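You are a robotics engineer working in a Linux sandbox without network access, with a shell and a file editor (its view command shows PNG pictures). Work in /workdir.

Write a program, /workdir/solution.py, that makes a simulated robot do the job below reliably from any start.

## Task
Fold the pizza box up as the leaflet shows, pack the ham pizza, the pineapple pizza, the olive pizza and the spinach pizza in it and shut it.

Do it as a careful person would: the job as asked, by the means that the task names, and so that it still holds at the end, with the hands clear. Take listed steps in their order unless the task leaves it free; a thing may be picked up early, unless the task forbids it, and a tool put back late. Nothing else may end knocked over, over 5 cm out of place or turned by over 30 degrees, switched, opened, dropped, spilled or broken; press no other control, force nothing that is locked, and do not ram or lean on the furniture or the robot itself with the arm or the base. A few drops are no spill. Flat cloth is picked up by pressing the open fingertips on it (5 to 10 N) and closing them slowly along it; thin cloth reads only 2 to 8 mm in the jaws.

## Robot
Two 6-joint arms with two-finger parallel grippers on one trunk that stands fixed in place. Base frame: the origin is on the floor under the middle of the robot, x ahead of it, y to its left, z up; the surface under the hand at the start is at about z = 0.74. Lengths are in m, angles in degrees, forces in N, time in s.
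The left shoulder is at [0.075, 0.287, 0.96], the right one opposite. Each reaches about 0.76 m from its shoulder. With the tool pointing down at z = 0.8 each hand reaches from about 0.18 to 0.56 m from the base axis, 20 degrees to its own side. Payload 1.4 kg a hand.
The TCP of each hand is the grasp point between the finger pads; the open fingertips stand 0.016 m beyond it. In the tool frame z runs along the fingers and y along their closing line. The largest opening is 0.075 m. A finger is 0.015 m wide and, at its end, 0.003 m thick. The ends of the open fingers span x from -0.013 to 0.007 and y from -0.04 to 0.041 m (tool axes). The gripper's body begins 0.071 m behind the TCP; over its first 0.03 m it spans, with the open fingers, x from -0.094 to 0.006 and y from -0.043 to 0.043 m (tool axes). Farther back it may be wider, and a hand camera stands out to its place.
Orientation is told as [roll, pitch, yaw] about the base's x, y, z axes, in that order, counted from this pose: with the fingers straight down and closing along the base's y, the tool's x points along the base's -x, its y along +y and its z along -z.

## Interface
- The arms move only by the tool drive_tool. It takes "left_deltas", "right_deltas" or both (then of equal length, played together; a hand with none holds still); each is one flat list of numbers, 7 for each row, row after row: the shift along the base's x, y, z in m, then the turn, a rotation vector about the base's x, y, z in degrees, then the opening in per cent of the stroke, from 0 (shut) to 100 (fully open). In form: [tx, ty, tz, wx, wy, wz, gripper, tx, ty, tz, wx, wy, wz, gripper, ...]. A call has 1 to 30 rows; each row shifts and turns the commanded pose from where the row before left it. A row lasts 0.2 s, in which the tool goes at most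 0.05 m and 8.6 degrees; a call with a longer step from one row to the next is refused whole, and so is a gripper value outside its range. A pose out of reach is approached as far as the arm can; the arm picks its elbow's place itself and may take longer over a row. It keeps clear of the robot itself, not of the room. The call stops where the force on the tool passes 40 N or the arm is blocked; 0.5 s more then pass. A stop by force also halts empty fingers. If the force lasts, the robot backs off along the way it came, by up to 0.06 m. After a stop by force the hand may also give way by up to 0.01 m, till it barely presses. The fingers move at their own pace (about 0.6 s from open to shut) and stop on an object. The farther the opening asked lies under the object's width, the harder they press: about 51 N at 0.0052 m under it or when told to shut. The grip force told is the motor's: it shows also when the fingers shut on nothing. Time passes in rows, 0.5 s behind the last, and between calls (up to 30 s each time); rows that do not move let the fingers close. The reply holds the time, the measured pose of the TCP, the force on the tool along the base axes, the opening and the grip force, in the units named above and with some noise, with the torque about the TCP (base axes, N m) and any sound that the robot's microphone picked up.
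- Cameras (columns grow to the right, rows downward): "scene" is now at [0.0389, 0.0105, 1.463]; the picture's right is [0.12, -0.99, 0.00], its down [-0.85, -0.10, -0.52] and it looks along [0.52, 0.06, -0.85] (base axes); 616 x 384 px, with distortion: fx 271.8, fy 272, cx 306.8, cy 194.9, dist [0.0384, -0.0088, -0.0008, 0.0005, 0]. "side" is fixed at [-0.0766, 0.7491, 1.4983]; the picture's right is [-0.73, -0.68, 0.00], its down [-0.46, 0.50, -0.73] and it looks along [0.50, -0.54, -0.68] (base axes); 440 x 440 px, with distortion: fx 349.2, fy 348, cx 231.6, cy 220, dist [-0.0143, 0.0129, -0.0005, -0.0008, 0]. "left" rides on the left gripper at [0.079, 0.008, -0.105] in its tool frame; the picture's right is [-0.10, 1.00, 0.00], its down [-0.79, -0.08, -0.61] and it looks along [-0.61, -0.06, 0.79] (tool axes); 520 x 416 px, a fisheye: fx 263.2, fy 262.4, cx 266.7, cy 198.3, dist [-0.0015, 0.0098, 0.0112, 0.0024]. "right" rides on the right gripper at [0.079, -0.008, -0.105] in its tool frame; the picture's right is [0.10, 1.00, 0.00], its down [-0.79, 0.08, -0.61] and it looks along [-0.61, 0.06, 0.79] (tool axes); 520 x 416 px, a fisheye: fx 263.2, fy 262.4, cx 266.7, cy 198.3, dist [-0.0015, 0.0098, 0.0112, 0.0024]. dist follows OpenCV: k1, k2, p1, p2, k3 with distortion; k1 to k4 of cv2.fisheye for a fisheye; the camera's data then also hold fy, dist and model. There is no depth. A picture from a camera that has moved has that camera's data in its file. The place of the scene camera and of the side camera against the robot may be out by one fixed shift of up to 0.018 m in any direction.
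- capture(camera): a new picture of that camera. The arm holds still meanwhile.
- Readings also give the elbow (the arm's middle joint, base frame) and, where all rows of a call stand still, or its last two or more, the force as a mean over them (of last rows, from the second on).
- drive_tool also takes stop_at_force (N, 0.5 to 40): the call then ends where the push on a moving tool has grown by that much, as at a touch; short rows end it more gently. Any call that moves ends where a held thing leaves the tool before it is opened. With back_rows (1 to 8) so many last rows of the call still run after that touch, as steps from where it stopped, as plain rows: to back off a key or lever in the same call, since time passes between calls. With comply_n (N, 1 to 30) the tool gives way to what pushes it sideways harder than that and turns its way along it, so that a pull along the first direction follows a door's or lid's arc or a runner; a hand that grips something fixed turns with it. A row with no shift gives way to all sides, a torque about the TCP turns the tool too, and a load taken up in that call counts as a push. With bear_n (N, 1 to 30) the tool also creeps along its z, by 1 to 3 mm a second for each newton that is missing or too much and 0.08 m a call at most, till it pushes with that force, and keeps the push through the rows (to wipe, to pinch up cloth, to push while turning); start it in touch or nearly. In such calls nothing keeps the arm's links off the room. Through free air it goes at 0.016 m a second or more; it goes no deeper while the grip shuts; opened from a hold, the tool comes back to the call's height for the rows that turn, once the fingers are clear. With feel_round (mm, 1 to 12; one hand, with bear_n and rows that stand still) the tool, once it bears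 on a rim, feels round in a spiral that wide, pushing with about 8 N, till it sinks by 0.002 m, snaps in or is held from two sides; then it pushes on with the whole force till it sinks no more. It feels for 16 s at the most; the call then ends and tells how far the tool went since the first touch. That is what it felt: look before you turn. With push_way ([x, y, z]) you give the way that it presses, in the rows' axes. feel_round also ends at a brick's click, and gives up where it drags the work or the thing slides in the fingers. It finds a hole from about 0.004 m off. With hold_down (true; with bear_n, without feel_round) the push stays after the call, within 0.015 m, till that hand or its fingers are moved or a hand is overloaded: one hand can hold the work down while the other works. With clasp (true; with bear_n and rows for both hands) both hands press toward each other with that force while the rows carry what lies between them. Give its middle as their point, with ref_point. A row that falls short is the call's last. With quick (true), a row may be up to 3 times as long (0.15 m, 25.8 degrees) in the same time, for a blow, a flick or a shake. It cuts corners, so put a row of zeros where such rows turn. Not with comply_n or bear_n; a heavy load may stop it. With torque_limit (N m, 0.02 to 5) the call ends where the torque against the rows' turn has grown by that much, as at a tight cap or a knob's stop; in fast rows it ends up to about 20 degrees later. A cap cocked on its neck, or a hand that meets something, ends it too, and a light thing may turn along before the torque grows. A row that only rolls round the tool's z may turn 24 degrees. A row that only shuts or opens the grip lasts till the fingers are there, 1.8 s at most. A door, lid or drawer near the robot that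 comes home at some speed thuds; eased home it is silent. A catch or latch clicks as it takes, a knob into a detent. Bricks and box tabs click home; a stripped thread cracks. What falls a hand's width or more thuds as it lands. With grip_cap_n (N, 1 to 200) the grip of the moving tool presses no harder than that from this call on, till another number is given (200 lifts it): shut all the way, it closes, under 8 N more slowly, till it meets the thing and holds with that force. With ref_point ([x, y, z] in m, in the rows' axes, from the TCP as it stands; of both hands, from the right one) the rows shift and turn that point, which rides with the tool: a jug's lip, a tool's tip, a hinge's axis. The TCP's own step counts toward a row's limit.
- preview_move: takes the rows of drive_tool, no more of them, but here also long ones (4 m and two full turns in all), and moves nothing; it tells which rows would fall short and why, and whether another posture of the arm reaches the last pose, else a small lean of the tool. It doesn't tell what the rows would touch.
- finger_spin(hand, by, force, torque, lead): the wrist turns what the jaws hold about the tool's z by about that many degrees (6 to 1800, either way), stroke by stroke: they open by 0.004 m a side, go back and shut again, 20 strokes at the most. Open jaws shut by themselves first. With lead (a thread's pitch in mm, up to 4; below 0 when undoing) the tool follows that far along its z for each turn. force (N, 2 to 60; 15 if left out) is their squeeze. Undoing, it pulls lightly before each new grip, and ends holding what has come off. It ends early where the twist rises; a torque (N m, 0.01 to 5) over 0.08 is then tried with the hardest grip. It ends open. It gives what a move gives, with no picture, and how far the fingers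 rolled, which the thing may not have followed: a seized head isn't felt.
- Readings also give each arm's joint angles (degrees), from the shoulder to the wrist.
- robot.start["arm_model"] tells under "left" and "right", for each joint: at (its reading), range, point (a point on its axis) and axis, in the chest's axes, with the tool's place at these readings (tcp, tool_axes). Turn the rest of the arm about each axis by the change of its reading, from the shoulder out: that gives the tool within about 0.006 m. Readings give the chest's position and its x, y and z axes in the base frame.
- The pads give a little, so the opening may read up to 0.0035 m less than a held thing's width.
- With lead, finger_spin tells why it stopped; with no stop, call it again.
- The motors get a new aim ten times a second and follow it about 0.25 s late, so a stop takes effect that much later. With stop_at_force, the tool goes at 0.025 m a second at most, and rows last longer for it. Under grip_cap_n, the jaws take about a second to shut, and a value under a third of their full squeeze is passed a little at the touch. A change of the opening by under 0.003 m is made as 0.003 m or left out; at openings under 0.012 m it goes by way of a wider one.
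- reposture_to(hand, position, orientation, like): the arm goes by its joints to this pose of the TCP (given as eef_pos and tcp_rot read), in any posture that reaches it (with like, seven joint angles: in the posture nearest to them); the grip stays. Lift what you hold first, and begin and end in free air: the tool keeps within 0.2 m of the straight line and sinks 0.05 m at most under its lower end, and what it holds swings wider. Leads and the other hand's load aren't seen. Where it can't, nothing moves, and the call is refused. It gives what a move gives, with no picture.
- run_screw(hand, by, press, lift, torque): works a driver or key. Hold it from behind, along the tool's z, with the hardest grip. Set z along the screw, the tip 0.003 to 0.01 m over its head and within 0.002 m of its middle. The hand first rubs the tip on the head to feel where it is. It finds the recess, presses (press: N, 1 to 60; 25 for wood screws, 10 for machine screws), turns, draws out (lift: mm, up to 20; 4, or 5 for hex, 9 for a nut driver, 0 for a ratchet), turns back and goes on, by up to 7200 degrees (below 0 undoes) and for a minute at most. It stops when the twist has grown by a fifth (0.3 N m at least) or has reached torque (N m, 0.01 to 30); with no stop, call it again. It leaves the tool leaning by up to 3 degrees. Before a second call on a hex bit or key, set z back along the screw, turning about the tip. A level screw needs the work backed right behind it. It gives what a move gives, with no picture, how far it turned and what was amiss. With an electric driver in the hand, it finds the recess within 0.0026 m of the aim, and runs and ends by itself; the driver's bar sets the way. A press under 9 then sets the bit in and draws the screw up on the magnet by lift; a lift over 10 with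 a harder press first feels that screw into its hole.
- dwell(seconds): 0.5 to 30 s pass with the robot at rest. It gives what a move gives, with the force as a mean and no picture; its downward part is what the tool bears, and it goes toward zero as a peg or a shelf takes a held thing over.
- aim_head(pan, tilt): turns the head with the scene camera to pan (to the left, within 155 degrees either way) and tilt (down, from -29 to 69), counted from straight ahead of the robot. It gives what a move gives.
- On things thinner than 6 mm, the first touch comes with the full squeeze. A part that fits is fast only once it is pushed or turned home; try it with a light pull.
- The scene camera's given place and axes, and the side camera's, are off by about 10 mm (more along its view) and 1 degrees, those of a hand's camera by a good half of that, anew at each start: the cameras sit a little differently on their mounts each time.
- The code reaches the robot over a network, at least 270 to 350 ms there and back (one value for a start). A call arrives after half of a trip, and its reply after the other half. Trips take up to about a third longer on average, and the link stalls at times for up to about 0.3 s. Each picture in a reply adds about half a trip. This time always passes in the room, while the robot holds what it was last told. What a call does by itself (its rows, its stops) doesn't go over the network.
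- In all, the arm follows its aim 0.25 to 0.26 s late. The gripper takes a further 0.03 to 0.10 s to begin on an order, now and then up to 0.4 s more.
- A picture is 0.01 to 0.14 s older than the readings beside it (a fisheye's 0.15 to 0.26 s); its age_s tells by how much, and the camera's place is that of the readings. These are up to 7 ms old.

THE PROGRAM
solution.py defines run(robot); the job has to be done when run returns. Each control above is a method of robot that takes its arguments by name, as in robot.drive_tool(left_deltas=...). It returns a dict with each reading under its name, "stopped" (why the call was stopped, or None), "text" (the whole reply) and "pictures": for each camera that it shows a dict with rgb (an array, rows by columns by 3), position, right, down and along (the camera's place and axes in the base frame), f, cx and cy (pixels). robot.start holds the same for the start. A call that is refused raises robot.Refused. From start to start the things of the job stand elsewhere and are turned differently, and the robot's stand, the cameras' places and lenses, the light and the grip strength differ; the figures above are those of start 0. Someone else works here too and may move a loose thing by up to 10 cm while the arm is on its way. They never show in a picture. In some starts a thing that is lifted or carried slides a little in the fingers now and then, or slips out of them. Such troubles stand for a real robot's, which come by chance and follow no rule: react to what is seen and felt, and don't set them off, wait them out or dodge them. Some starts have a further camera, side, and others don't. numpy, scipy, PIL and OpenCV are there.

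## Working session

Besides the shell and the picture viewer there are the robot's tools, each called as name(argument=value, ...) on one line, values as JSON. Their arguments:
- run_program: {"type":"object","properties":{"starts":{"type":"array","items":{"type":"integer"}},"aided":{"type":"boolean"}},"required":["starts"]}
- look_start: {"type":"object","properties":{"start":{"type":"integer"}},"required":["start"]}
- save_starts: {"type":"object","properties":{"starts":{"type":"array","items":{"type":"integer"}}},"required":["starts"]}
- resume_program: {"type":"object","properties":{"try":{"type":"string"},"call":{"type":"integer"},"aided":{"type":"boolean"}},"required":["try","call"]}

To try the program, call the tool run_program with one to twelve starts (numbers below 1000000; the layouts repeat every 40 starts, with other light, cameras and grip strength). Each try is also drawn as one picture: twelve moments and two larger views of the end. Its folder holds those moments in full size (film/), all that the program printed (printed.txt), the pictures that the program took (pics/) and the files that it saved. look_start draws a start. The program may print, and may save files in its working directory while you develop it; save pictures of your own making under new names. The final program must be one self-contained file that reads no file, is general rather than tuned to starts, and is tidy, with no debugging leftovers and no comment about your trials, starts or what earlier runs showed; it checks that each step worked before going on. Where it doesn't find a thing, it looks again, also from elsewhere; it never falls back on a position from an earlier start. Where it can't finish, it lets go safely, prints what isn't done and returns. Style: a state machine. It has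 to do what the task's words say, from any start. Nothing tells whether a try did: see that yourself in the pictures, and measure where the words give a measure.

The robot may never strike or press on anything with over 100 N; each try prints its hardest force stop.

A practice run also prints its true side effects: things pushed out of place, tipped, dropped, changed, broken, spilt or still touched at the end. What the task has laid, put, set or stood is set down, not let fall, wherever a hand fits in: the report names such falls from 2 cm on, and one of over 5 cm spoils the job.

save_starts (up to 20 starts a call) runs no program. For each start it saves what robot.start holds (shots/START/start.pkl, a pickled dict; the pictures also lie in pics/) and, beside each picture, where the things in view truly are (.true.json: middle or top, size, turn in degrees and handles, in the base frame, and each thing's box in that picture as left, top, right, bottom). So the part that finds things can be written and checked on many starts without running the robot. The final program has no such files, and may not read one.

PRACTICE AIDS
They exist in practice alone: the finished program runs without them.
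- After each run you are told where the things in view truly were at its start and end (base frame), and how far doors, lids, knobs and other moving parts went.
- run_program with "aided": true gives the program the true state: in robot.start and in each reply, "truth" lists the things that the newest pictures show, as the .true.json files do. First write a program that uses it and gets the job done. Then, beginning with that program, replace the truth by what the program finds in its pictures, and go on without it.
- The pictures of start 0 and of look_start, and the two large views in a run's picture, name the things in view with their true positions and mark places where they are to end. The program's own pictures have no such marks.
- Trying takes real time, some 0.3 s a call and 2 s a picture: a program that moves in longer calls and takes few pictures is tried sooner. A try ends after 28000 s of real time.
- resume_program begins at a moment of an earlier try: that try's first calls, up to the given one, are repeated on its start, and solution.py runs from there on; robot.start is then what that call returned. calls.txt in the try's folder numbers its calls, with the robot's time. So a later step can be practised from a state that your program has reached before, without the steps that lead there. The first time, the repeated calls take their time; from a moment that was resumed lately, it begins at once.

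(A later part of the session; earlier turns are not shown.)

```bash
cd /workdir && cat fin/g_worker.py
```

```text
# ---------------------------------------------------------------- acting, looking and planning

ENOUGH, PLENTY, BRINK = 8.0, 20.0, 178.0
PLACINGS = np.array(list(product(range(200, 461, 20), range(0, 321, 20), range(-30, 41, 10))), float)
CAMERA_VIEWS = {
    'left': [((40, 30, 150), ACROSS @ pitch(8)), ((20, 0, 115), yaw(-45)), ((0, 0, 115), lean((0, -1), 30)), ((90, 0, 120), pitch(-10)),
             ((0, -20, 120), yaw(75) @ pitch(-5)), ((0, 0, 115), lean((0, 1), 30)), ((90, 0, 115), pitch(-25) @ ACROSS),
             ((-20, 0, 120), ACROSS @ pitch(-12)), ((0, -50, 130), pitch(-10))],
    'right': [((0, -70, 150), yaw(90) @ pitch(-5)), ((0, -50, 115), yaw(55) @ pitch(-15)), ((10, -50, 115), lean((0, -1), 25) @ pitch(-5)),
              ((-30, -60, 120), lean((0, -1), 25) @ yaw(125)), ((40, -80, 130), yaw(35) @ pitch(-24)), ((30, -30, 120), yaw(80) @ pitch(-25))]}


class Setback(Exception):
    """A step has failed; the hands are to be freed before it is tried again."""


def table_frames(placings):
    return np.c_[placings[:, :2], np.full(len(placings), TABLE)], Rotation.from_rotvec(np.outer(placings[:, 2], UP), degrees=True).as_matrix()


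class Worker:
    """The robot with what it knows of the table."""

    def __init__(self, robot):
        self.robot, self.belief = robot, Belief()
        self.arms = {name: Arm(name, robot.start, self.belief) for name in HANDS}
        self.left, self.right = self.arms.values()
        self.things, self.rigid, self.clicks, self.clock = {}, {}, 0, 0

    def other(self, arm):
        return self.right if arm is self.left else self.left

    def send(self, arm, rows, cap):
        """One call of drive_tool; gives what stopped it, and the row that fell short with how far."""
        reply = self.robot.drive_tool(**{arm.name + '_deltas': rows.ravel().tolist()}, grip_cap_n=float(cap))
        for each in self.arms.values():
            each.read(reply)
        self.clock = reply['clock']
        self.clicks += sum(line.count('click') for line in reply['text'].splitlines() if line.startswith('heard'))
        short = re.search(r'row (\d+): .*?short by ([\d.]+) m', reply['text'])
        return reply['stopped'], short and (int(short[1]), 1000 * float(short[2]))

    def drive(self, arm, aims, cap):
        """A stop slackens both arms, and a row that falls short ends its call; the move goes on if no harm was done."""
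        rows, owners = arm.rows(aims)
        for first in range(0, len(rows), 30):
            stop, short = self.send(arm, rows[first:first + 30], cap)
            if stop:
                for each in self.arms.values():
                    each.sent = each.measured
                if 'held thing' not in stop:
                    raise Setback(stop)
                self.hold_on(self.other(arm))
                played = min(first + int(re.search(r'row (\d+)', stop)[1]), len(rows))
                return self.drive(arm, aims[owners[played - 1]:], cap)
            if short:
                played, miss = first + short[0], short[1]
                arm.take_back(rows[played:], miss)
                if miss > 8:
                    raise Setback(f'the {arm.name} hand falls short')
                return self.drive(arm, aims[owners[played - 1] + 1:], cap)

    def do(self, arm, poses, frame=None):
        """Go straight from pose to pose."""
        frame = frame or self.belief.frame()
        for cap, group in groupby(poses, lambda pose: pose.cap):
            self.drive(arm, [aim for pose in group for aim in arm.toward(pose.within(frame))], cap)

    def bear(self, arm, pose, frame=None):
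        """A move against the work; where it is stopped, it is made again with less force."""
        for share in (1, 0.8, 0.68, 0.55):
            try:
                return self.do(arm, [pose.but(push=share * pose.push)], frame)
            except Setback:
                arm.want, arm.trim = arm.want.but(push=np.zeros(3)), np.zeros(6)
                self.hold_on(self.other(arm))
        raise Setback(f'the {arm.name} hand meets something hard')

    def hold_on(self, arm):
        """Build the push up again that a stop has slackened."""
        if arm.want.push.any():
            pose, arm.want = arm.want, arm.want.but(push=np.zeros(3))
            self.bear(arm, pose, IN_ROOM)

    def lag(self, arm):
        """How far a hand is from where it should be, in the box frame."""
        return (arm.place() - arm.want.place) @ self.belief.frame()[1]

    def travel(self, arm, pose, frame=None):
        """Go through the air to a pose."""
        helper = self.other(arm)
        body = block(helper.chain.forward(helper.joints)[:2], (-94, -45, -215), (104, 45, -60))
        solids = [*self.things.values(), body, block(ON_TABLE, (-999, -999, -999), (999, 999, 0)), *self.box_solids() * bool(self.things)]
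        self.drive(arm, arm.route(pose.within(frame or self.belief.frame()), solids), pose.cap)

    def perform(self, arm, poses, frame=None):
        """Travel to the first pose, take out the arm's lag at the second, and go on through the others."""
        self.travel(arm, poses[0], frame)
        self.do(arm, [poses[1].but(hold=max(poses[1].hold, 0.4))], frame)
        arm.correct()
        self.do(arm, poses[2:], frame)

    def hold(self, arm, poses):
        """Bring a hand down on the box, to hold it while the other one works."""
        self.perform(arm, poses[:-1])
        self.bear(arm, poses[-1])

    def let_go(self, arm):
        """Stop pushing and draw the hand back along its fingers."""
        self.do(arm, [arm.want.free(0), arm.want.free(95 * arm.want.turn[:, 2])], IN_ROOM)

    def park(self, arm):
        rest = Pose(vec(240, 460 * arm.side, 240), gap=OPEN)
        if np.linalg.norm(arm.place() - rest.within(ON_TABLE).place) > 50:
            self.travel(arm, rest.but(hold=0.2), ON_TABLE)
            arm.realign()

    def picture(self, arm=None, view=None, frame=None):
        """A picture from a hand at rest or from the head, with its camera put where it is believed to be."""
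        name = arm.name if arm else 'scene'
        if view:
            self.travel(arm, view.but(hold=0.2), frame)
        if arm:
            self.drive(arm, [arm.last_aim], arm.want.cap)
        picture = Picture(name, self.robot.capture(camera=name)['pictures'][name], arm)
        self.belief.place(picture)
        if arm:
            picture.shade_fingers(picture.project(picture.tips))
        return picture

    def study(self, pictures, sought=None, moved=4, sure=0.7):
        """Fit the box to pictures, trying some angles for the sought panels; tells whether the pictures bear a fit out."""
        fits = []
        self.belief.loosen(FOLDS, [1.5 if abs(self.belief[panel]) > 8 and panel not in self.rigid else 0.3 for panel in NAMES[1:]])
        for doubt in (moved, 22):
            wider = deepcopy(self.belief)
            wider.loosen(BOX, (doubt, doubt, doubt / 3))
            fits.append(wider.interpret(pictures, sought or {}, self.rigid))
            if fits[0].sureness() > (0.9 if moved else 0.7):
                break
        fit = max(fits, key=Fit.merit)
        if fit.share() < 0.66 or fit.sureness() < sure:
            return None
        self.belief.state, self.belief.spread = fit.state, fit.spread
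        return fit

    def look(self, arm, views, panel=None, angles=ANY_ANGLE, moved=4):
        """Find the box anew and measure a panel's angle, from other places if the first don't show it."""
        for sure in (0.7, 0.52):
            pictures = [self.picture(arm, view) for view in views]
            if self.study(pictures, panel and {panel: angles}, moved, sure):
                for picture in pictures:
                    self.belief.place(picture)
                return pictures
            views, angles = [self.elsewhere(arm, view) for view in views], ANY_ANGLE
        raise Setback(f'the {panel or "box"} is not where it should be')

    def elsewhere(self, arm, view):
        """Another view near this one that the arm has room for."""
        views = [view.moved(vec(u, v * arm.side, z)) for u, v, z in ((20, -15, 35), (-20, -15, 30), (-15, 15, 20), (0, 0, 10))]
        return max(views, key=lambda each: min(self.room({arm.name: [each]})[0], ENOUGH))

    def calibrate(self, arm):
        """Learn the arm's offsets and its camera's mount from views of the box."""
        views = [Pose(vec(*place), turn, OPEN) for place, turn in CAMERA_VIEWS[arm.name]]
        rooms = [min(self.room({arm.name: [view]})[0], 25) for view in views]
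        pictures = [self.picture(arm, views[k]) for k in sorted(np.argsort(np.negative(rooms), kind='stable')[:len(views) * 2 // 3])]
        self.belief.sight_fingertips(pictures)
        if sum(self.study([picture], moved=0) is None for picture in pictures) > 1:
            raise Setback(f'the {arm.name} camera does not show the box')

    def box_solids(self, panels=NAMES):
        turns, shifts, _, _ = BLANK.pose(np.zeros(3), np.eye(3), self.belief.state[FOLDS])
        shapes = [BLANK.outlines[k] @ turns[k].T + shifts[k] for k in map(NAMES.index, panels)]
        return [block(self.belief.frame(), corners.min(0) - 99 * UP, corners.max(0)) for corners in shapes]

    def room(self, needs, placings=None):
        """The room that the arms have for their poses, with the box where it is or at other placings."""
        frames = table_frames(self.belief.state[None, BOX] if placings is None else placings)
        rooms = [self.arms[hand].room_for(poses, frames, self.things.values()) for hand, poses in needs.items()]
        return np.min([*rooms, frames[0][:, 0] - BRINK], 0)

    def box_room(self, placings):
        turns, shifts, _, _ = BLANK.pose(np.zeros(3), np.eye(3), self.belief.state[FOLDS])
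        points = turned(turns[BLANK.panel], BLANK.points[:, 3]) + shifts[BLANK.panel]
        origins, axes = table_frames(placings)
        return clearance(origins[:, None] + points @ np.swapaxes(axes, 1, 2), self.things.values())

    def best_placing(self, ways, later):
        """Where to take the box for the most room now and at the next steps: the room, the placing and the grip for it."""
        here = self.belief.state[BOX]
        free = np.min([self.box_room(here + share * (PLACINGS - here)) + slack for share, slack in ((0.25, 14), (0.5, 10), (0.75, 5), (1, 0))], 0)
        chosen = free >= min(np.percentile(free, 98), 0)
        placings, free = PLACINGS[chosen], free[chosen]
        grips, lid = handles(self.belief), self.box_solids(('lid', 'left wing', 'flap')) * bool(self.belief['back wall'] > 10)
        takes = [self.left.room_for(taking(grip), table_frames(here[None]), [*self.things.values(), *lid]) for grip in grips]
        holds = [np.minimum(self.room({'left': [grip]}, placings), take) + 6 for grip, take in zip(grips, takes)]
        now, *then = (np.max([self.room(way.needs(), placings) for way in step], 0) for step in (ways, *later))
        room = np.min([now, free + 6, np.max(holds, 0)], 0)
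        scores = np.minimum(room, PLENTY) + 2 * np.minimum(room - ENOUGH, 0) - np.abs(placings - here) @ (0.01, 0.01, 0.06)
        k = np.argmax(scores + sum(0.6 * np.clip(each, 0, 14) for each in then))
        return room[k], placings[k], grips[np.argmax(np.minimum(holds, 35)[:, k])]

    def arrange(self, ways, later=()):
        """The way to do a step that leaves the arms room; where none does the box is moved first, and again if it ends amiss."""
        movable = self.belief['left side'] > 60 and self.belief['lid'] < 45
        for least in (ENOUGH, 0, -8):
            room = max(self.room(way.needs())[0] for way in ways)
            if room >= least or not movable:
                break
            better, placing, grip = self.best_placing(ways, later)
            if better <= room + 4:
                break
            self.carry(placing, grip)
        return max(ways, key=lambda way: min(self.room(way.needs())[0], PLENTY))

    def carry(self, placing, grip):
        """Slide the box to another place."""
        view = grip.free(vec(0, -30, 85), gap=OPEN)
        self.park(self.right)
        self.look(self.left, [view])
        self.perform(self.left, taking(grip))
        self.do(self.left, [grip.but(hold=0.4), grip.free(0, gap=26), grip.free(65 * UP, gap=26)], table_frame(*placing))
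        self.belief.reset(BOX, placing, 0)
        self.look(self.left, [view], moved=10)
```

```bash
cd /workdir && cat fin/e_motion.py && sed -n '/^class Lid/,$p' fin/f_moves.py
```

```text
# ---------------------------------------------------------------- poses and the room for them

FULL_GRIP, PIZZA_GRIP = 200, 2.5
MOST_TWIST, MOST_SLUMP = 21.0, 8.0  # an arm whose tool or shoulder stays much farther off its command counts as blocked
TIP, PADS, PALM_EDGE = (-1, 16), (-1, 12), (-90, -71)
IN_ROOM, ON_TABLE = (np.zeros(3), np.eye(3)), table_frame(0, 0, 0)

# Slices through the hand and its camera: z, least and greatest x, half width, share of the opening added to it.
SLICES = [(16, -6, 5, 3, 0.5), (-2, -20, 6, 8, 0.5), (-20, -36, 6, 16, 0.5), (-38, -50, 6, 22, 0.5), (-55, -66, 6, 27, 0.5),
          (-72, -94, 6, 27, 0.5), (-72, -94, 6, 43, 0), (-101, -94, 6, 45, 0), (-135, -76, -12, 30, 0),
          (-175, -76, -12, 30, 0), (-215, -76, -12, 30, 0), (-96, 68, 104, 20, 0), (-125, 60, 104, 20, 0)]
HAND = np.array([(x, side * half, z) for z, *ends, half, _ in SLICES for x in ends for side in (-1, 1)], float)
JAWS = np.array([(0, side * share, 0) for *_, share in SLICES for _ in range(2) for side in (-1, 1)])


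@dataclass
class Pose:
    """Where a spot of the hand is to be, how the tool is turned from straight down, and what it does there."""
    place: np.ndarray
    turn: np.ndarray = field(default_factory=lambda: np.eye(3))
    gap: float = 0.0
    finger: float = 0.0  # the spot lies on the finger at -1 or 1, or between them
    push: np.ndarray = field(default_factory=lambda: np.zeros(3))
    spot: tuple = TIP
    speed: float = 150.0
    grip: float = None  # the opening that the jaws are told, where the gap is what they should meet
    cap: float = FULL_GRIP
    hold: float = 0.0  # seconds

    @property
    def tool(self):
        return self.turn @ DOWN

    @property
    def point(self):
        return vec(self.spot[0], self.finger * self.gap / 2, self.spot[1])

    @property
    def opening(self):
        return self.gap if self.grip is None else self.grip

    def but(self, **changes):
        return replace(self, **changes)

    def moved(self, shift, **changes):
        return self.but(place=self.place + shift, **changes)

    def free(self, shift, **changes):
        """The same pose, shifted, with nothing pressed or held."""
        return self.moved(shift, **{'push': np.zeros(3), 'speed': 150.0, 'grip': None, 'cap': FULL_GRIP, 'hold': 0.0, **changes})

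    def within(self, frame):
        origin, axes = frame
        return self.but(place=origin + axes @ self.place, turn=axes @ self.turn, push=axes @ self.push)


def block(frame, low, high):
    """A solid, as the normals and offsets of its faces."""
    origin, axes = frame
    normals = np.r_[axes.T, -axes.T]
    return normals, np.r_[high, np.negative(low)] + normals @ origin


def disc(foot):
    """A pizza as a solid."""
    normals = np.array([(cos(bearing), sin(bearing), 0) for bearing in range(0, 360, 30)] + [UP])
    return normals, normals @ foot + np.where(normals[:, 2], PIZZA_TOP, PIZZA_RADIUS)


def clearance(points, solids):
    """How far the nearest of some points is from the nearest solid."""
    return np.min([(points @ normals.T - offsets).max(-1).min(-1) for normals, offsets in solids], 0)


STAND = [block(ON_TABLE, (-999, -999, -999), (165, 999, 108)), *(block(ON_TABLE, (-999, y - 90, 0), (155, y + 90, 310)) for y in (-287, 287))]


class Arm:
    """Turns wanted poses into rows, allowing for the joints' offsets, friction and give."""

    def __init__(self, name, start, belief):
        self.name, self.belief, self.side = name, belief, 1 if name == 'left' else -1
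        self.chain = Chain(start['arm_model'][name], np.array(start['chest position']))
        self.limits = self.chain.limits + [(1, 1, 21, 1, 1, 1), (-1,) * 6]
        self.read(start)
        self.sent = self.measured
        self.relax()

    def read(self, reply):
        tool = Rotation.from_euler('xyz', reply[self.name + '_tcp_rot'], degrees=True).as_matrix() @ DOWN
        self.measured = 1000 * np.array(reply[self.name + '_eef_pos']), tool
        self.read_joints = self.chain.inverse(*self.measured, np.array(reply[self.name + '_joint angles'])[JOINTS])[0]
        self.width, self.squeeze = 1000 * reply[self.name + '_width'], reply[self.name + '_grasp_force']
        self.moment = 1000 * np.array(reply[self.name + '_moment'])

    def relax(self):
        """Take the pose that the arm is in as the wanted one."""
        self.wanted, (self.lead, self.trim, self.given) = self.read_joints, np.zeros((3, 6))
        place, tool, _ = self.chain.forward(self.joints, Pose(UP).point)
        self.want, self.last_aim = Pose(place, tool @ DOWN, self.width), (*self.sent, self.width)

    @property
    def offset(self):
        return self.belief.state[OFFSET[self.name]]

    @property
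    def joints(self):
        return self.read_joints + self.offset

    def place(self, **changes):
        """Where the wanted pose's spot is."""
        return self.chain.forward(self.joints, self.want.but(gap=self.width, **changes).point)[0]

    def solve(self, places, tools, points, guess=None):
        """The joint readings for poses, within the joints' ranges, and by how much they miss."""
        joints, miss = self.chain.inverse(places, tools, guess if guess is None else guess + self.offset, points, self.limits + self.offset)
        return joints - self.offset, miss

    def give(self, readings, points, pushes):
        """How much farther the joints have to be sent to exert a force, and what share of the most that is."""
        rates = self.chain.forward(readings + self.offset, points)[2]
        give = turned(np.swapaxes(rates[..., :3, :], -1, -2), pushes) / STIFFNESS
        strain = np.maximum(np.linalg.norm(turned(rates[..., 3:, :], give), axis=-1) / MOST_TWIST, np.abs(give[..., 1]) / MOST_SLUMP)
        return give / np.maximum(strain, 1)[..., None], strain

    def room(self, readings, gaps, solids, give=0):
        """The least of the hand's distances from the solids and the stand, and of the joints' from their stops."""
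        hand = HAND + np.asarray(gaps)[..., None, None] * JAWS
        (place, tool, _), (aim, aim_tool, _) = self.chain.forward(readings + self.offset), self.chain.forward(readings + give)
        stops = np.min([bound for joints in (readings, readings + give) for bound in (joints - self.limits[0], self.limits[1] - joints)], (0, -1))
        return np.min([clearance(place[..., None, :] + hand @ np.swapaxes(tool, -1, -2), solids),
                       clearance(aim[..., None, :] + hand @ np.swapaxes(aim_tool, -1, -2), STAND),
                       3 * stops, 140 - np.linalg.norm(aim - self.chain.forward(readings)[0], axis=-1)], 0)

    def room_for(self, poses, frames, solids):
        """The room that the tightest of some poses leaves, in each of many frames."""
        origins, axes = (part[:, None] for part in frames)
        places, tools, points, pushes, gaps = (np.array([getattr(pose, name) for pose in poses]) for name in ('place', 'tool', 'point', 'push', 'gap'))
        readings, miss = self.solve(origins + turned(axes, places), axes @ tools, points)
        give, strain = self.give(readings, points, turned(axes, pushes))
        return (np.minimum(self.room(readings, gaps, solids, give), 44 - 32 * strain) - miss).min(1)

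    def aim(self, readings, gap, give=0):
        """Each joint is led by its friction the way that it moves or, at rest, the way that it presses."""
        readings = readings + self.trim
        self.lead = np.clip(self.lead + (readings - self.wanted) / 0.15 + give - self.given, -1, 1)
        self.wanted, self.given = readings, give
        self.last_aim = *self.chain.forward(np.clip(readings + SAG + FRICTION * self.lead + give, *self.limits))[:2], gap
        return self.last_aim

    def toward(self, goal):
        """Aims, one for each row, that take the wanted pose straight to a goal; a grip comes first, in a row that waits for it."""
        old, self.want = self.want, goal
        aims = [] if goal.grip in (None, old.grip) else [(*self.last_aim[:2], goal.grip)]
        if old.cap < FULL_GRIP <= goal.cap:
            old = old.but(gap=self.width)
        twist = turn_of(goal.turn @ old.turn.T)
        count = 1 + int(max(np.linalg.norm(goal.place - old.place) / (0.2 * goal.speed), np.linalg.norm(twist) / (4 if goal.push.any() else 7),
                            np.linalg.norm(goal.push - old.push) / 5, abs(goal.gap - old.gap) / 20))
        for share in np.arange(1, count + 1) / count:
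            place, point, push, gap = ((1 - share) * getattr(old, name) + share * getattr(goal, name) for name in ('place', 'point', 'push', 'gap'))
            readings = self.solve(place, rotation(share * twist) @ old.tool, point, self.wanted)[0]
            aims.append(self.aim(readings, goal.but(gap=gap).opening, self.give(readings, point, push)[0]))
        return aims + aims[-1:] * round(goal.hold / 0.2)

    def route(self, goal, solids):
        """Aims that take the hand over or round the solids to a goal, by the joints."""
        home, best = vec(300, 170 * self.side), None
        heights, pulls = np.array([(height, pull) for height in (0, 110, 150, 200, 250) for pull in (0, 0.6)]).T
        stations = [np.tile(self.wanted, (len(heights), 1))]
        for pose, share in ((self.want, 0), (self.want, 1), (goal, 1), (goal, 0)):
            places = np.c_[pose.place[:2] + share * pulls[:, None] * (home - pose.place[:2]), np.maximum(pose.place[2], TABLE + heights)]
            stations.append(self.solve(places, np.tile(pose.tool, (len(places), 1, 1)), pose.point)[0])
        stations.append(np.tile(self.solve(goal.place, goal.tool, goal.point)[0], (len(heights), 1)))
        for way in np.swapaxes(stations, 0, 1):
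            places, _, _ = self.chain.forward(way)
            times = np.maximum(np.linalg.norm(np.diff(places, axis=0), axis=1) / (0.28 * goal.speed), np.abs(np.diff(way, axis=0)).max(1) / 7)
            path = np.concatenate([np.linspace(a, b, int(time + 1.9))[1:] for a, b, time in zip(way, way[1:], times)] + [way[-1:]])
            cost = len(path) + np.sum(np.maximum(30 - self.room(path, np.full(len(path), goal.gap), solids), 0) ** 2) / 40
            if best is None or cost < best[0]:
                best = cost, path
        self.want, self.trim = goal, np.zeros(6)
        aims = [self.aim(readings, goal.opening) for readings in best[1]]
        return aims + aims[-1:] * round(goal.hold / 0.2)

    def correct(self, limit=1.5):
        """Send the joints on by what they lag behind, up to some degrees in all."""
        wanted = self.solve(self.want.place, self.want.tool, self.want.point, self.wanted)[0]
        self.trim = np.clip(self.trim + wanted - self.read_joints, -limit, limit)

    def realign(self):
        """In free air the arm follows its commands, so a wide gap means that count of them has been lost."""
        expected = self.chain.forward(self.read_joints + SAG + FRICTION * self.lead)[:2]
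        if np.linalg.norm(expected[0] - self.sent[0]) > 14:
            self.sent = expected

    def take_back(self, rows, miss):
        """Take rows off the count that were not played; unless it is held up, the arm shows where it has been sent."""
        place, tool = self.sent
        for row in rows[::-1]:
            place, tool = place - 1000 * row[:3], rotation(-row[3:6]) @ tool
        self.sent = (place, tool) if np.linalg.norm(place - self.measured[0]) > miss + 15 else self.measured

    def rows(self, aims):
        """Rows for drive_tool, and the aim that each of them serves."""
        rows, owners = [], []
        for k, (place, tool, gap) in enumerate(aims):
            shift, twist = place - self.sent[0], turn_of(tool @ self.sent[1].T)
            count = 1 + int(max(np.linalg.norm(shift) / 49, np.linalg.norm(twist) / 8.5))
            rows += [[*shift / count / 1000, *twist / count, np.clip(100 * gap / OPEN, 0, 100)]] * count
            owners += [k] * count
            self.sent = place, tool
        return np.array(rows), owners
class LidFlap(Flap):
    """The flap is not bent for long: it has to keep the spring that holds the lid shut."""

    def is_over(self, angle, gap):
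        return gap > 12 and super().is_over(angle, gap)

    def overbend(self, angle):
        return [pose.but(hold=2) for pose in super().overbend(angle)]


class Hook(Flap):
    """The front wall, with the inner wall standing on it, may not go past the upright."""

    def stroke(self, angle):
        inset = self.inset(angle)
        pinch = {'grip': 0.7 * inset + 47, 'cap': 0.5 * self.force}
        return [*self.landing(angle), self.pose(inset, -5, 68, 0.95, **pinch), self.pose(inset, -45, pinch['grip'], 0.9, hold=3, **pinch)]

    def is_over(self, angle, gap):
        return False

    def needs(self):
        return {'left': [*self.views(), self.levelled(3), self.stroke(20)[-1]]}


def side_walls(side):
    return [Flap(f'{SIDE_NAMES[side]} side', vec(u, 94 * side, 0), vec(0, side, 0), WALL, pitch(slant), 82, roll=51)
            for u, slant in ((-10, 0), (-10, -12), (20, 0), (20, -17), (5, -22), (35, -28))]


def wings(side, back=0):
    return [Flap(f'{SIDE_NAMES[side]} wing', vec(u - back, 90.5 * side, 0), vec(0, side, 0), 39.5, pitch(slant), 110, 11, deepest=38)
            for u, slant in ((235, 0), (250, -12), (225, 0), (260, -20))]


def inner_walls():
    return [InnerWall('inner wall', vec(-144.5, 18, 0), vec(-1, 0, 0), 46.5, ACROSS @ pitch(slant), 82, 7, deepest=28) for slant in (0, -12)]


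def hooks():
    return [Hook('front wall', vec(-89, 12, 0), vec(-1, 0, 0), 57, ACROSS @ pitch(-20), 32)]


def lid_flaps():
    """The flap is taken left of its middle, to keep the hand's body off the right wing."""
    return [LidFlap('flap', vec(305, 25, 0), vec(1, 0, 0), 40.5, ACROSS @ pitch(slant), 70, roll=43, force=20) for slant in (-15, 0, -25)]


@dataclass
class Ear:
    """An ear is swept in by the shut fingers, then pinched toward its side wall, while the other hand holds the floor."""
    side: int
    end: int

    def __post_init__(self):
        self.hand, self.helper = HANDS[::self.side]
        self.panel = f'{self.hand} {END_NAMES[self.end]} ear'
        self.goal = 82 if self.end == FRONT else 88

    def ways(self, angle):
        """Along the ear, and the way that it turns."""
        return vec(self.end * cos(angle), -self.side * sin(angle), 0), vec(-self.end * sin(angle), -self.side * cos(angle), 0)

    def holder(self):
        return press((18 * (self.end == BACK), -35 * self.side), lean((0, -self.side), 25), 14)

    def views(self):
        u, tilt, slant = {(LEFT, BACK): (140, 12, 0), (RIGHT, BACK): (95, 16, -15)}.get((self.side, self.end), (-50, 12, 0))
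        return [Pose(vec(u - back, v * self.side, 105), lean((0, self.side), tilt) @ pitch(slant), OPEN) for back, v in ((0, 30), (45, 80))]

    def swept(self, angle, load=1.0, **more):
        tilt, slant, twist = (25, -5, 0) if self.end == BACK else (10, -22, 97) if self.side == LEFT else (25, -5, 160)
        along, ahead = self.ways(angle)
        place = vec(86 * self.end, 94 * self.side, np.interp(angle, (35, 80), (10, 16))) + 38 * along - 6 * ahead
        push = load * np.interp(angle, (-10, 20, 150), (0, 1, 3.5)) * ahead
        return Pose(place, lean((0, self.side), tilt) @ pitch(slant) @ yaw(twist), push=push, speed=80, **more)

    def sweep(self):
        moves = [*map(self.swept, (-35, 0, 25, 50, 65, 80)), self.swept(95, hold=1.6), self.swept(75, 0.5), self.swept(55, 0), self.swept(30, 0)]
        return [moves[0].free(70 * UP), *moves, moves[-1].free(60 * UP)]

    def pinched(self, angle, load=1.0, **more):
        """The inner finger's nearest corner lies on the ear, and the outer finger backs the side wall."""
        tilt, slant = {(LEFT, BACK): (3, -10), (LEFT, FRONT): (3, 0), (RIGHT, BACK): (12, -25), (RIGHT, FRONT): (12, -10)}[self.side, self.end]
        turn, z = lean((0, self.side), tilt) @ pitch(slant), np.interp(angle, (50, 100), (30, 34))
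        corners = []
        for x, flare in ((5, 0), (-5, -0.84)):
            for face in (0, -self.side):
                corner, edge = turn @ DOWN @ vec(x, 3 * face, 0), turn @ DOWN @ vec(flare, 0.305 * face, -1)
                corners += [corner, corner + edge * (WALL - z - corner[2]) / edge[2]]
        along, ahead = self.ways(angle)
        depths = np.array(corners) @ ahead
        contact = np.average(corners, 0, np.exp(depths / 1.5))
        place = vec(86 * self.end, np.interp(angle, (90, 140), (95, 98.5)) * self.side, z) + (41 - contact @ along) * along - (CARD / 2 + depths.max()) * ahead
        gap = (95.5 + np.interp(angle, (115, 140), (13, 5)) - self.side * place[1]) / cos(tilt)
        push = vec(-self.end * load * np.interp(angle, (60, 100, 150), (0, 2.5, 1.5)), 0, 0)
        return Pose(place, turn, gap, -self.side, push, speed=60, **more)

    def pinch(self, extra=0):
        deepest = self.pinched((143 if self.end == FRONT else 157) + extra, hold=10)
        clear = deepest.free(vec(0, self.side * (deepest.gap + 4 - OPEN), 0), gap=OPEN, speed=60, hold=0.2)
        return [self.pinched(28).free(45 * UP), *map(self.pinched, (28, 60, 85, 110, 130)), deepest, clear, clear.free(55 * UP)]

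    def needs(self):
        return {self.hand: [*self.views(), *map(self.swept, (-35, 50, 95)), *self.pinch()[1::5]], self.helper: self.holder()[::3]}


class FrontWall:
    """The creased front wall is raised against the ears, and the inner wall is rolled over them."""
    ASIDE, RIDGE = 48, -85.5

    @staticmethod
    def turn(tilt, slant=-15):
        return lean((-1, 0), tilt) @ ACROSS @ pitch(slant)

    def holder(self):
        return press((-5, -28), lean((0, -1), 30), 23)

    def raised(self, angle, rest):
        """The near finger bears the wall: at first its top corner, then its face."""
        tilt, overlap = np.interp(angle, (25, 60), (40, 45)), np.interp(angle, (25, 84), (22, 27))
        corner = vec(-88 - 56 * cos(angle) - 1.5 * sin(angle), self.ASIDE, 1.5 + 55 * sin(angle))
        along = vec(sin(tilt), 0, -cos(tilt)) if tilt < 90 - angle else vec(cos(angle), 0, -sin(angle))
        push = np.interp(angle, (rest, rest + 0.5 * (84 - rest), 84), (0, 5, 9)) * vec(sin(angle), 0, 0.6 * cos(angle))
        return Pose(corner + overlap * along, self.turn(tilt), OPEN, -1, push, speed=60, hold=0.2)

    def entry(self, rest):
        beside = self.raised(rest, rest).moved(vec(-16, 0, 0))
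        return [beside.free(vec(-16, 0, 42)), beside]

    def roll(self):
        """The near finger keeps the front wall up, and the far one presses the inner wall over and down."""
        steps = [(45, 75, 29, 9, 0), (45, 50, 29, 8, 0), (40, 43, 29, 6.5, 2), (33, 37, 28, 5, 4), (24, 30, 27, 3.5, 5), (16, 25, 25, 3, 6), (8, 20, 22, 2, 7), (0, 16, 18, 1, 8)]
        return [Pose(vec(-92, self.ASIDE, z), self.turn(tilt), gap, -1, vec(ahead, 0, -down), speed=60, cap=30, hold=0.4) for tilt, gap, z, ahead, down in steps]

    def straddle(self, gap, force, slant=-15, **more):
        """The fingertips stand on either side of the double wall."""
        return Pose(vec(self.RIDGE, self.ASIDE, CARD), self.turn(0, slant), gap, push=-force * UP, speed=50, **more)

    def astride(self):
        """The jaws close on a double wall that stands up already."""
        wide = self.straddle(OPEN, 0)
        return [wide.free(90 * UP), wide.free(15 * UP), self.roll()[-1]]

    def lock(self):
        """The palm's edge presses the ridge down, till the tabs stand on the floor."""
        palm = Pose(vec(self.RIDGE, -65, 54), self.turn(0, 23), 12, push=-18 * UP, spot=PALM_EDGE, speed=50)
        return [self.straddle(14, 9), self.straddle(14, 9, 15), palm, palm.but(push=-29 * UP, hold=0.6)]

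    def needs(self):
        return {'left': [*self.entry(30), self.roll()[0], self.straddle(20, 20), self.lock()[-1]], 'right': self.holder()[::3]}


def on_lid(wall, lid, along, off, v=0.0):
    """A point along the lid and off its inner face, and the way that the lid turns."""
    ahead = vec(-sin(wall + lid), 0, cos(wall + lid))
    return vec(89 + WALL * cos(wall) + along * cos(wall + lid), v, CARD / 2 + WALL * sin(wall) + along * sin(wall + lid)) + off * ahead, ahead


class BackWall:
    """The back wall is raised with the lid, which is held by its left wing."""

    def holder(self):
        return press((-40, -45), lean((-1, 0), 8) @ yaw(90) @ pitch(-27), 13)

    def view(self):
        return Pose(vec(70, 10, 195), pitch(-15), OPEN)

    def held(self, angle, load=0.0, off=18, **more):
        place, ahead = on_lid(min(angle, 90), max(angle - 90, 0), 108, off, 88)
        return Pose(place, pitch(np.interp(angle, (0, 100), (-12, -72))), CARD, push=load * ahead, speed=100, grip=0, cap=12, **more)

    def bend(self):
        return [self.held(0, off=85).free(0, gap=40), self.held(0).free(0, gap=40, hold=0.2), self.held(0, hold=0.8),
                *(self.held(angle, 1.2) for angle in (15, 30, 45, 60, 75, 90)), self.held(100, 1.2, hold=10),
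                self.held(85), self.held(70), self.held(55, hold=0.2), self.held(55).free(0, gap=30), self.held(55, off=80).free(0, gap=30)]

    def needs(self):
        return {'left': [self.view(), self.held(0, off=70), *map(self.held, (0, 30, 60, 100))], 'right': self.holder()[::3]}


@dataclass
class Lid:
    """The far finger hooks the lid's end and draws it over; then the near finger tucks the flap in."""
    slant: float
    twist: float
    wall: float
    lid: float

    def hooked(self, wall, load=1.0):
        corner, ahead = on_lid(wall, self.lid, 168, -2)
        return Pose(corner - 18 * UP, FrontWall.turn(0, self.slant), OPEN, 1, load * ahead, speed=100)

    def pressed(self, angle, tilt=0, gap=OPEN, force=1.5, hold=0.0):
        place, ahead = on_lid(90, angle - 90, np.interp(angle, (90, 130), (148, 120)), -3)
        return Pose(place, FrontWall.turn(tilt, self.slant), gap, 1, force * ahead, speed=80, hold=hold)

    def view(self):
        return Pose(vec(-70, 0, 205), pitch(-15), OPEN)

    def watch(self):
        """From the side, the other hand sees how the box slides and how far the lid has come."""
        return Pose(vec(-15, -90, 100) - 145 * yaw(self.twist)[:, 0], yaw(self.twist) @ pitch(-22), OPEN)

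    def holder(self):
        """Shut fingers lie on the top of the side wall, ahead of where the wing goes in."""
        down = Pose(vec(-55, -80, 44), lean((0, -1), 45) @ yaw(self.twist - 60), speed=40)
        return [down.free(vec(0, -25, 70)), down.free(15 * UP, hold=0.2), down, down.but(push=-8 * UP, hold=0.2)]

    def draw(self):
        hook, drawn = self.hooked(self.wall), self.pressed(140, 5, hold=0.2)
        if self.wall + self.lid > 125:
            return [drawn.free(90 * UP), drawn.free(30 * UP), drawn]
        moves = [hook.free(vec(20, 0, 45), turn=FrontWall.turn(12, self.slant)), hook.free(vec(20, 0, 0)), hook]
        moves += [self.hooked(wall) for wall in (60, 75) if wall > self.wall + 5]
        return moves + [self.pressed(angle) for angle in (100, 115, 130) if angle > max(self.wall, 75) + self.lid + 10] + [drawn]

    def lower(self):
        return [self.pressed(150, 10, hold=0.4)]

    def tuck(self, inward=0):
        steps = ((158, 19, 64, 0), (160, 19, 52, 0.4), (168, 23, 50, 0.4), (172, 18, 54, 0.4))
        return [self.pressed(angle, tilt, gap, hold=hold).moved(vec(inward, 0, 0)) for angle, tilt, gap, hold in steps]

    def ease(self, inward):
        """The hand lets the lid rise again."""
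        return [self.pressed(angle, 19, gap).moved(vec(inward, 0, 0)) for angle, gap in ((168, 64), (158, OPEN))]

    def seat(self):
        return [self.pressed(173, 14, 62), self.pressed(175, 5, hold=0.4), self.pressed(180, -6, force=3, hold=0.4), self.pressed(180, -6, force=6, hold=12)]

    def press(self):
        """Shut fingers press a lid home that stands a little ajar."""
        return [pose.moved(WALL * UP) for pose in press((-50, 0), FrontWall.turn(0, self.slant), 10)]

    def needs(self):
        return {'left': [self.view(), *self.draw(), *self.tuck()], 'right': [self.watch(), *self.holder()[::3]]}


@dataclass
class Slot:
    """A pizza's place in the box, and how the hand is turned to set it down there."""
    u: float
    v: float
    twist: float
    slant: float

    def pose(self):
        return holding_pizza(vec(self.u, self.v, CARD), self.twist, self.slant)

    def view(self):
        return self.pose().free(100 * UP, gap=OPEN)

    def needs(self):
        return {'right': [self.pose().but(gap=62), self.view()]}


def holding_pizza(foot, twist, slant):
    return Pose(foot + 7 * UP, yaw(twist) @ pitch(slant), 2 * PIZZA_RADIUS - 8, spot=PADS, grip=0, cap=PIZZA_GRIP)


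def handles(belief):
    """Ways to take the box: by its left side wall or, while the lid lies flat, by its left wing."""
    grips = [(vec(u, 94, 28), slant) for u, slant in ((35, -5), (35, -20), (0, -20), (-35, -22), (45, 10))]
    if belief['left wing'] > 70 and belief['back wall'] < 10:
        grips += [(vec(u, 90.5, 22), slant) for u, slant in ((200, -5), (200, -22), (250, 0))]
    return [Pose(place, pitch(slant), CARD, grip=0, cap=25, speed=90) for place, slant in grips]


def taking(grip):
    return [grip.free(55 * UP, gap=40), grip.free(0, gap=40), grip]
```

```bash
cd /workdir && cat fin/a_base.py fin/b_box.py && cat tools/plan.py tools/lk.py
```

```text
"""Fold a pizza box from its flat blank, pack four pizzas in it and shut it.

Lengths are in mm, angles in degrees, forces in N. The box frame lies on the table under the middle
of the box's floor, with u toward the lid, v to the left and z up.
"""
import re
from collections import Counter
from copy import deepcopy
from dataclasses import dataclass, field, replace
from enum import Enum
from itertools import groupby, product

import cv2
import numpy as np
from scipy.ndimage import gaussian_filter1d
from scipy.spatial.transform import Rotation

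HANDS = ('left', 'right')
TABLE = 740.0
OPEN = 75.0
UP = np.array([0.0, 0.0, 1.0])
DOWN = np.diag([-1.0, 1.0, -1.0])
DEGREE = np.pi / 180


def sin(degrees):
    return np.sin(degrees * DEGREE)


def cos(degrees):
    return np.cos(degrees * DEGREE)


def vec(*parts):
    return np.array(parts, float)


def unit(vectors):
    return vectors / (np.linalg.norm(vectors, axis=-1, keepdims=True) + 1e-12)


def rotation(degrees):
    return cv2.Rodrigues(np.asarray(degrees, float) * DEGREE)[0]


def turned(matrices, vectors):
    return (matrices @ vectors[..., None])[..., 0]


def turn_of(matrices):
    """Rotation vectors, in degrees."""
    sine = (matrices - np.swapaxes(matrices, -1, -2))[..., (2, 0, 1), (1, 2, 0)] / 2
    angle = np.arctan2(np.linalg.norm(sine, axis=-1), (np.trace(matrices, axis1=-2, axis2=-1) - 1) / 2)
    return unit(sine) * angle[..., None] / DEGREE


def yaw(degrees):
    return rotation((0, 0, degrees))


def pitch(degrees):
    return rotation((0, degrees, 0))


def lean(toward, degrees):
    """The turn that tips the upright toward a level direction."""
    return rotation(vec(-toward[1], toward[0], 0) * degrees)


def table_frame(x, y, heading):
    return vec(x, y, TABLE), yaw(heading)


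# ---------------------------------------------------------------- the arms

JOINTS = [0, 1, 3, 4, 5, 6]
STIFFNESS = vec(80, 80, 80, 10, 10, 10) * 1000 * DEGREE ** 2
FRICTION = vec(0.15, 1.15, 0.87, 0.65, 0.7, 0.6)
SAG = vec(0, -0.05, -0.25, 0.05, 0, 0)


class Chain:
    """Kinematics of one arm, for one posture or for many at once."""

    def __init__(self, model, chest):
        self.rest = np.array(model['at'])[JOINTS]
        self.limits = np.array(model['range'], float)[JOINTS].T
        self.points = 1000 * (np.array(model['point'])[JOINTS] + chest)
        self.axes = unit(np.array(model['axis'])[JOINTS])
        self.spins = np.cross(np.eye(3), self.axes[:, None])
        self.tcp = 1000 * (np.array(model['tcp']) + chest)
        self.tool = Rotation.from_matrix(np.array(model['tool_axes']).T).as_matrix()

    def forward(self, joints, point=np.zeros(3)):
        """Place of a point of the tool, the tool's axes, and how both move with each joint."""
        angles = (joints - self.rest)[..., None, None]
        steps = np.eye(3) + sin(angles) * self.spins + (1 - cos(angles)) * (self.spins @ self.spins)
        turn, shift = np.eye(3), np.zeros(3)
        points, axes = np.empty((2, *joints.shape, 3))
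        for i in range(6):
            points[..., i, :], axes[..., i, :] = turn @ self.points[i] + shift, turn @ self.axes[i]
            turn = turn @ steps[..., i, :, :]
            shift = points[..., i, :] - turn @ self.points[i]
        tool = turn @ self.tool
        place = turn @ self.tcp + shift + turned(tool, point)
        rates = np.concatenate([np.cross(axes, place[..., None, :] - points) * DEGREE, axes], -1)
        return place, tool, np.swapaxes(rates, -1, -2)

    def inverse(self, place, tool, joints=None, point=np.zeros(3), limits=(-np.inf, np.inf)):
        """Joint angles for a pose, found from a guess, and by how much they miss it."""
        if joints is None:
            way, sense = place - self.points[0], self.axes[0, 2]
            swing = sense * np.arctan2(way[..., 1], way[..., 0]) / DEGREE
            roll = (swing + sense * np.arctan2(tool[..., 0, 1], tool[..., 1, 1]) / DEGREE + 180) % 360 - 180
            joints = np.stack(np.broadcast_arrays(swing, 30.0, 90.0, 60.0, 90.0, roll), -1)
        weight = vec(1, 1, 1, 1.75, 1.75, 1.75)
        for _ in range(16):
            at, axes, rates = self.forward(joints, point)
            error = np.concatenate([place - at, turn_of(tool @ np.swapaxes(axes, -1, -2))], -1) * weight
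            if np.abs(error).max() < 0.05:
                break
            rates = np.swapaxes(rates * weight[:, None], -1, -2)
            pull = turned(rates, error)
            rates = rates * ~((joints <= limits[0]) & (pull < 0) | (joints >= limits[1]) & (pull > 0))[..., None]
            damping = (0.01 + 1.5e-4 * (error ** 2).sum(-1))[..., None, None] * np.eye(6)
            step = np.linalg.solve(rates @ np.swapaxes(rates, -1, -2) + damping, rates @ error[..., None])[..., 0]
            joints = np.clip(joints + step / np.maximum(np.abs(step).max(-1, keepdims=True) / 20, 1), *limits)
        return joints, np.linalg.norm(error, axis=-1)


# ---------------------------------------------------------------- the box

CARD = 3.0


def both_sides(name, parent, outline):
    mirrored = [(u, -v) for u, v in outline]
    return {'left ' + name: (parent.format('left'), outline), 'right ' + name: (parent.format('right'), mirrored)}


# Each panel of the blank: the panel that it hangs on, and its outline, beginning with its hinge.
PANELS = {
    'floor': (None, [(-89, -94), (-89, 94), (89, 94), (89, -94)]),
    **both_sides('side', 'floor', [(-86, 94), (86, 94), (86, 142), (-86, 142)]),
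    **both_sides('front ear', '{} side', [(-86, 140), (-86, 97), (-146, 97), (-146, 131), (-126, 140)]),
    **both_sides('back ear', '{} side', [(86, 140), (86, 97), (141, 97), (141, 131), (121, 140)]),
    'front wall': ('floor', [(-89, -95), (-89, 95), (-137, 95), (-137, -95)]),
    'wall top': ('front wall', [(-137, -91.5), (-137, 91.5), (-144.5, 91.5), (-144.5, -91.5)]),
    'inner wall': ('wall top', [(-144.5, -91), (-144.5, 91), (-191, 88), (-191, -88)]),
    'back wall': ('floor', [(89, -94.5), (89, 94.5), (137, 94.5), (137, -94.5)]),
    'lid': ('back wall', [(137, -90.5), (137, 90.5), (305, 90.5), (305, -90.5)]),
    **both_sides('wing', 'lid', [(297, 90.5), (143, 90.5), (152, 107), (168, 120), (186, 130), (283, 130)]),
    'flap': ('lid', [(305, -86.5), (305, 86.5), (345.5, 74), (345.5, -74)]),
}
NAMES = list(PANELS)
SLOTS = [((-82.7, 35), (-82.7, 68)), ((-82.7, -35), (-82.7, -68))]
CUT, INSIDE, OUTSIDE, SLOT = range(4)


class Blank:
    """The panels as a hinged body, with the edges, creases and slots that pictures show of it."""

    def __init__(self):
        self.outlines = [np.array([(u, v, 0) for u, v in outline], float) for _, outline in PANELS.values()]
        self.parents = [NAMES.index(parent) if parent else 0 for parent, _ in PANELS.values()]
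        self.outward = []
        for corners in self.outlines:
            normals = unit(np.cross(np.roll(corners, -1, 0) - corners, UP))
            self.outward.append(normals * np.sign(normals[0] @ (corners[0] - corners.mean(0))))
        self.carries = np.eye(len(NAMES), dtype=bool)
        for k in range(1, len(NAMES)):
            self.carries[k] |= self.carries[self.parents[k]]
        marks = [(0, SLOT, vec(*a, 0), vec(*b, 0), vec(1, 0, 0)) for a, b in SLOTS]
        for k, corners in enumerate(self.outlines[1:], 1):
            creases = (OUTSIDE,) if NAMES[k] == 'wall top' else (INSIDE, OUTSIDE)
            for i, (a, b) in enumerate(zip(corners, np.roll(corners, -1, 0))):
                pieces = round(np.linalg.norm(b - a) / 28)
                kinds = creases if i == 0 else () if self.bears_hinge(k, (a + b) / 2) else (CUT,)
                cuts = np.linspace(a, b, pieces + 1)
                marks += [(k, kind, *ends, self.outward[k][i]) for kind in kinds for ends in zip(cuts, cuts[1:])]
        self.panel, self.kind, starts, ends, self.across = map(np.array, zip(*marks))
        self.points = np.linspace(0.92 * starts + 0.08 * ends, 0.08 * starts + 0.92 * ends, 8, axis=1)

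    def bears_hinge(self, k, point):
        return any(abs((point - self.outlines[j][0]) @ self.outward[j][0]) < 0.5
                   for j in range(1, len(NAMES)) if self.parents[j] == k)

    def pose(self, origin, axes, folds):
        """Turn and shift that take each panel from the blank to its place, and the hinges' points and axes."""
        turns, shifts, pivots, hinges = [axes], [origin + UP * CARD / 2], [], []
        for k in range(1, len(NAMES)):
            turn, shift = turns[self.parents[k]], shifts[self.parents[k]]
            hinge = np.cross(UP, self.outward[k][0])
            pivots.append(turn @ self.outlines[k][0] + shift)
            hinges.append(turn @ hinge)
            turns.append(turn @ rotation(hinge * folds[k - 1]))
            shifts.append(pivots[-1] - turns[-1] @ self.outlines[k][0])
        return np.array(turns), np.array(shifts), np.array(pivots), np.array(hinges)

    def crossings(self, turns, shifts, eye, points):
        """For each panel, the share of the way from the eye to each point at which it is met, or infinity."""
        shares = []
        for turn, shift, corners, normals in zip(turns, shifts, self.outlines, self.outward):
            start, way = (eye - shift) @ turn, (points - eye) @ turn
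            share = -start[2] / (way[..., 2] + 1e-9)
            inside = ((start + share[..., None] * way) @ normals.T < (corners * normals).sum(1) + 0.5).all(-1)
            shares.append(np.where(inside & (share > 0), share, np.inf))
        return np.array(shares)

    def marks(self, turns, shifts, eye):
        """Points along each mark, the way across it, whether the eye sees them, and how the mark looks."""
        turn, above = turns[self.panel], turns[np.array(self.parents)[self.panel], :, 2]
        points = np.einsum('mij,mkj->mki', turn, self.points) + shifts[self.panel, None]
        face, across, to_eye = turn[:, :, 2], np.einsum('mij,mj->mi', turn, self.across), eye - points.mean(1)
        bend = (face * above).sum(1)
        corner = (face + above) / np.maximum(1 + bend, 0.6)[:, None]
        near_face = face * (np.sign((face * to_eye).sum(1)) * ((across * to_eye).sum(1) < 0))[:, None]
        kind = self.kind[:, None]
        points += CARD / 2 * np.select([kind == CUT, kind == INSIDE, kind == OUTSIDE], [near_face, corner, -corner], 0.5 * face)[:, None]
        shares = self.crossings(turns, shifts, eye, points)
        own = np.nonzero(self.kind == CUT)[0]
        shares[self.panel[own], own] = np.inf
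        seen = shares.min(0) > 0.998
        seen[(self.kind == OUTSIDE) & (bend > 0.8) & (face[:, 2] > 0.5)] = False
        alone = np.isinf(self.crossings(turns, shifts, eye, points.mean(1) + 6 * across).min(0))
        on_wood = (self.kind == CUT) & alone & (np.abs(face[:, 2]) > 0.7)
        return points, across, seen, on_wood, np.where(self.kind == INSIDE, bend, 0)


BLANK = Blank()
from vis import *
import time
LAY=pickle.load(open('tmp/layouts.pkl','rb'))
class P(Job):
    def carry(s,placing,grip):
        s.belief.state[BOX]=placing; s.txt+=' >%d,%d,%d'%tuple(placing)
    def arrange(s,ways,later=(),name=''):
        w=Job.arrange(s,ways,later); s.txt+=' %s%d:%d'%(name,[w is x for x in ways].index(True),s.room(w.needs())[0]); return w
def make(s,k=0):
    st=pickle.load(open(f'shots/{s}/start.pkl','rb')); j=P(types.SimpleNamespace(start=st)); j.txt=''; l=LAY[s]
    j.belief.state[BOX]=l['box']; lf=l['leaflet'] if l['sure'] else vec(560,380,0)
    for h in HANDS: j.belief.state[OFFSET[h]]=k*vec(0,-.65,.8,-1,0,0)
    import vis
    vis.find_board=lambda p:(l["board"],1); vis.find_leaflet=lambda p:(lf,1)
    j.place_things(Picture('scene',st['pictures']['scene'])); return j
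def sim(s,k):
    j=make(s,k); E=lambda n,a:j.belief.expect(n,a,1)
    j.arrange(side_walls(LEFT),name='ls'); E('left side',88)
    j.arrange(side_walls(RIGHT),[[Ear(x,BACK)] for x in (LEFT,RIGHT)],'rs'); E('right side',88)
    ears=[Ear(RIGHT,BACK),Ear(LEFT,BACK),Ear(RIGHT,FRONT),Ear(LEFT,FRONT)]; steps=[[e] for e in ears]+[inner_walls(),hooks()]
    for i,e in enumerate(ears): j.arrange([e],steps[i+1:i+3],''.join(w[0] for w in e.panel.split())); E(e.panel,90)
    j.arrange(inner_walls(),[hooks(),[FrontWall()]],'iw'); E('inner wall',90); j.arrange(hooks(),[[FrontWall()]],'hk'); E('front wall',33)
    j.arrange([FrontWall()],name='fw'); E('front wall',89); E('wall top',88)
    steps=[wings(LEFT),wings(RIGHT),lid_flaps()]
    for i,f in enumerate(steps): j.arrange(f,steps[i+1:],['lw','rw','fl'][i]); E(f[0].panel,88)
    j.arrange([BackWall()],[slots(*SLOT_PLACES[0]),slots(*SLOT_PLACES[-1])],'bw'); E('back wall',39)
    for p in SLOT_PLACES: j.arrange(slots(*p),[slots(*SLOT_PLACES[-1])],'p')
    j.arrange(j.lids(),name='lid')
    print(s,LAY[s]['box'].round(),j.txt,flush=True)
if __name__=='__main__':
    for s in map(int,sys.argv[2:]): t=time.time(); sim(s,float(sys.argv[1])); print('   %.0fs'%(time.time()-t))
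import sys; sys.path.insert(0,'/workdir/tools')
from vis import *
np.set_printoptions(precision=1,suppress=True,linewidth=200)
def looks(run):
    st,L=pickle.load(open(f'/workdir/runs/{run}/looks.pkl','rb'))
    ch={h:Chain(st['arm_model'][h],np.array(st['chest position'])) for h in HANDS}
    files=[f for f in sorted(glob.glob(f'/workdir/runs/{run}/pics/*.png'),key=lambda f:int(os.path.basename(f).split('_')[0])) if not os.path.basename(f).startswith('000')]
    caps=[int(l.split()[0]) for l in open(f'/workdir/runs/{run}/calls.txt') if 'capture' in l]
    F=dict(zip(caps[::-1],files[::-1]))
    for l in L:
        l['run']=run
        for p in l['pics']: p['file']=F.get(p['n']); p['ch']=ch
    return L
def pic_of(l):
    f=l['file']; d=json.load(open(f[:-4]+'.json')); d['rgb']=cv2.imread(f)[:,:,::-1].copy(); h=l['cam']
    arm=types.SimpleNamespace(chain=l['ch'][h],read_joints=l['joints']) if h in HANDS else None
    return Picture(h,d,arm)
def belief_of(l):
    b=Belief(); b.state,b.spread=(x.copy() for x in l['belief']); return b
```

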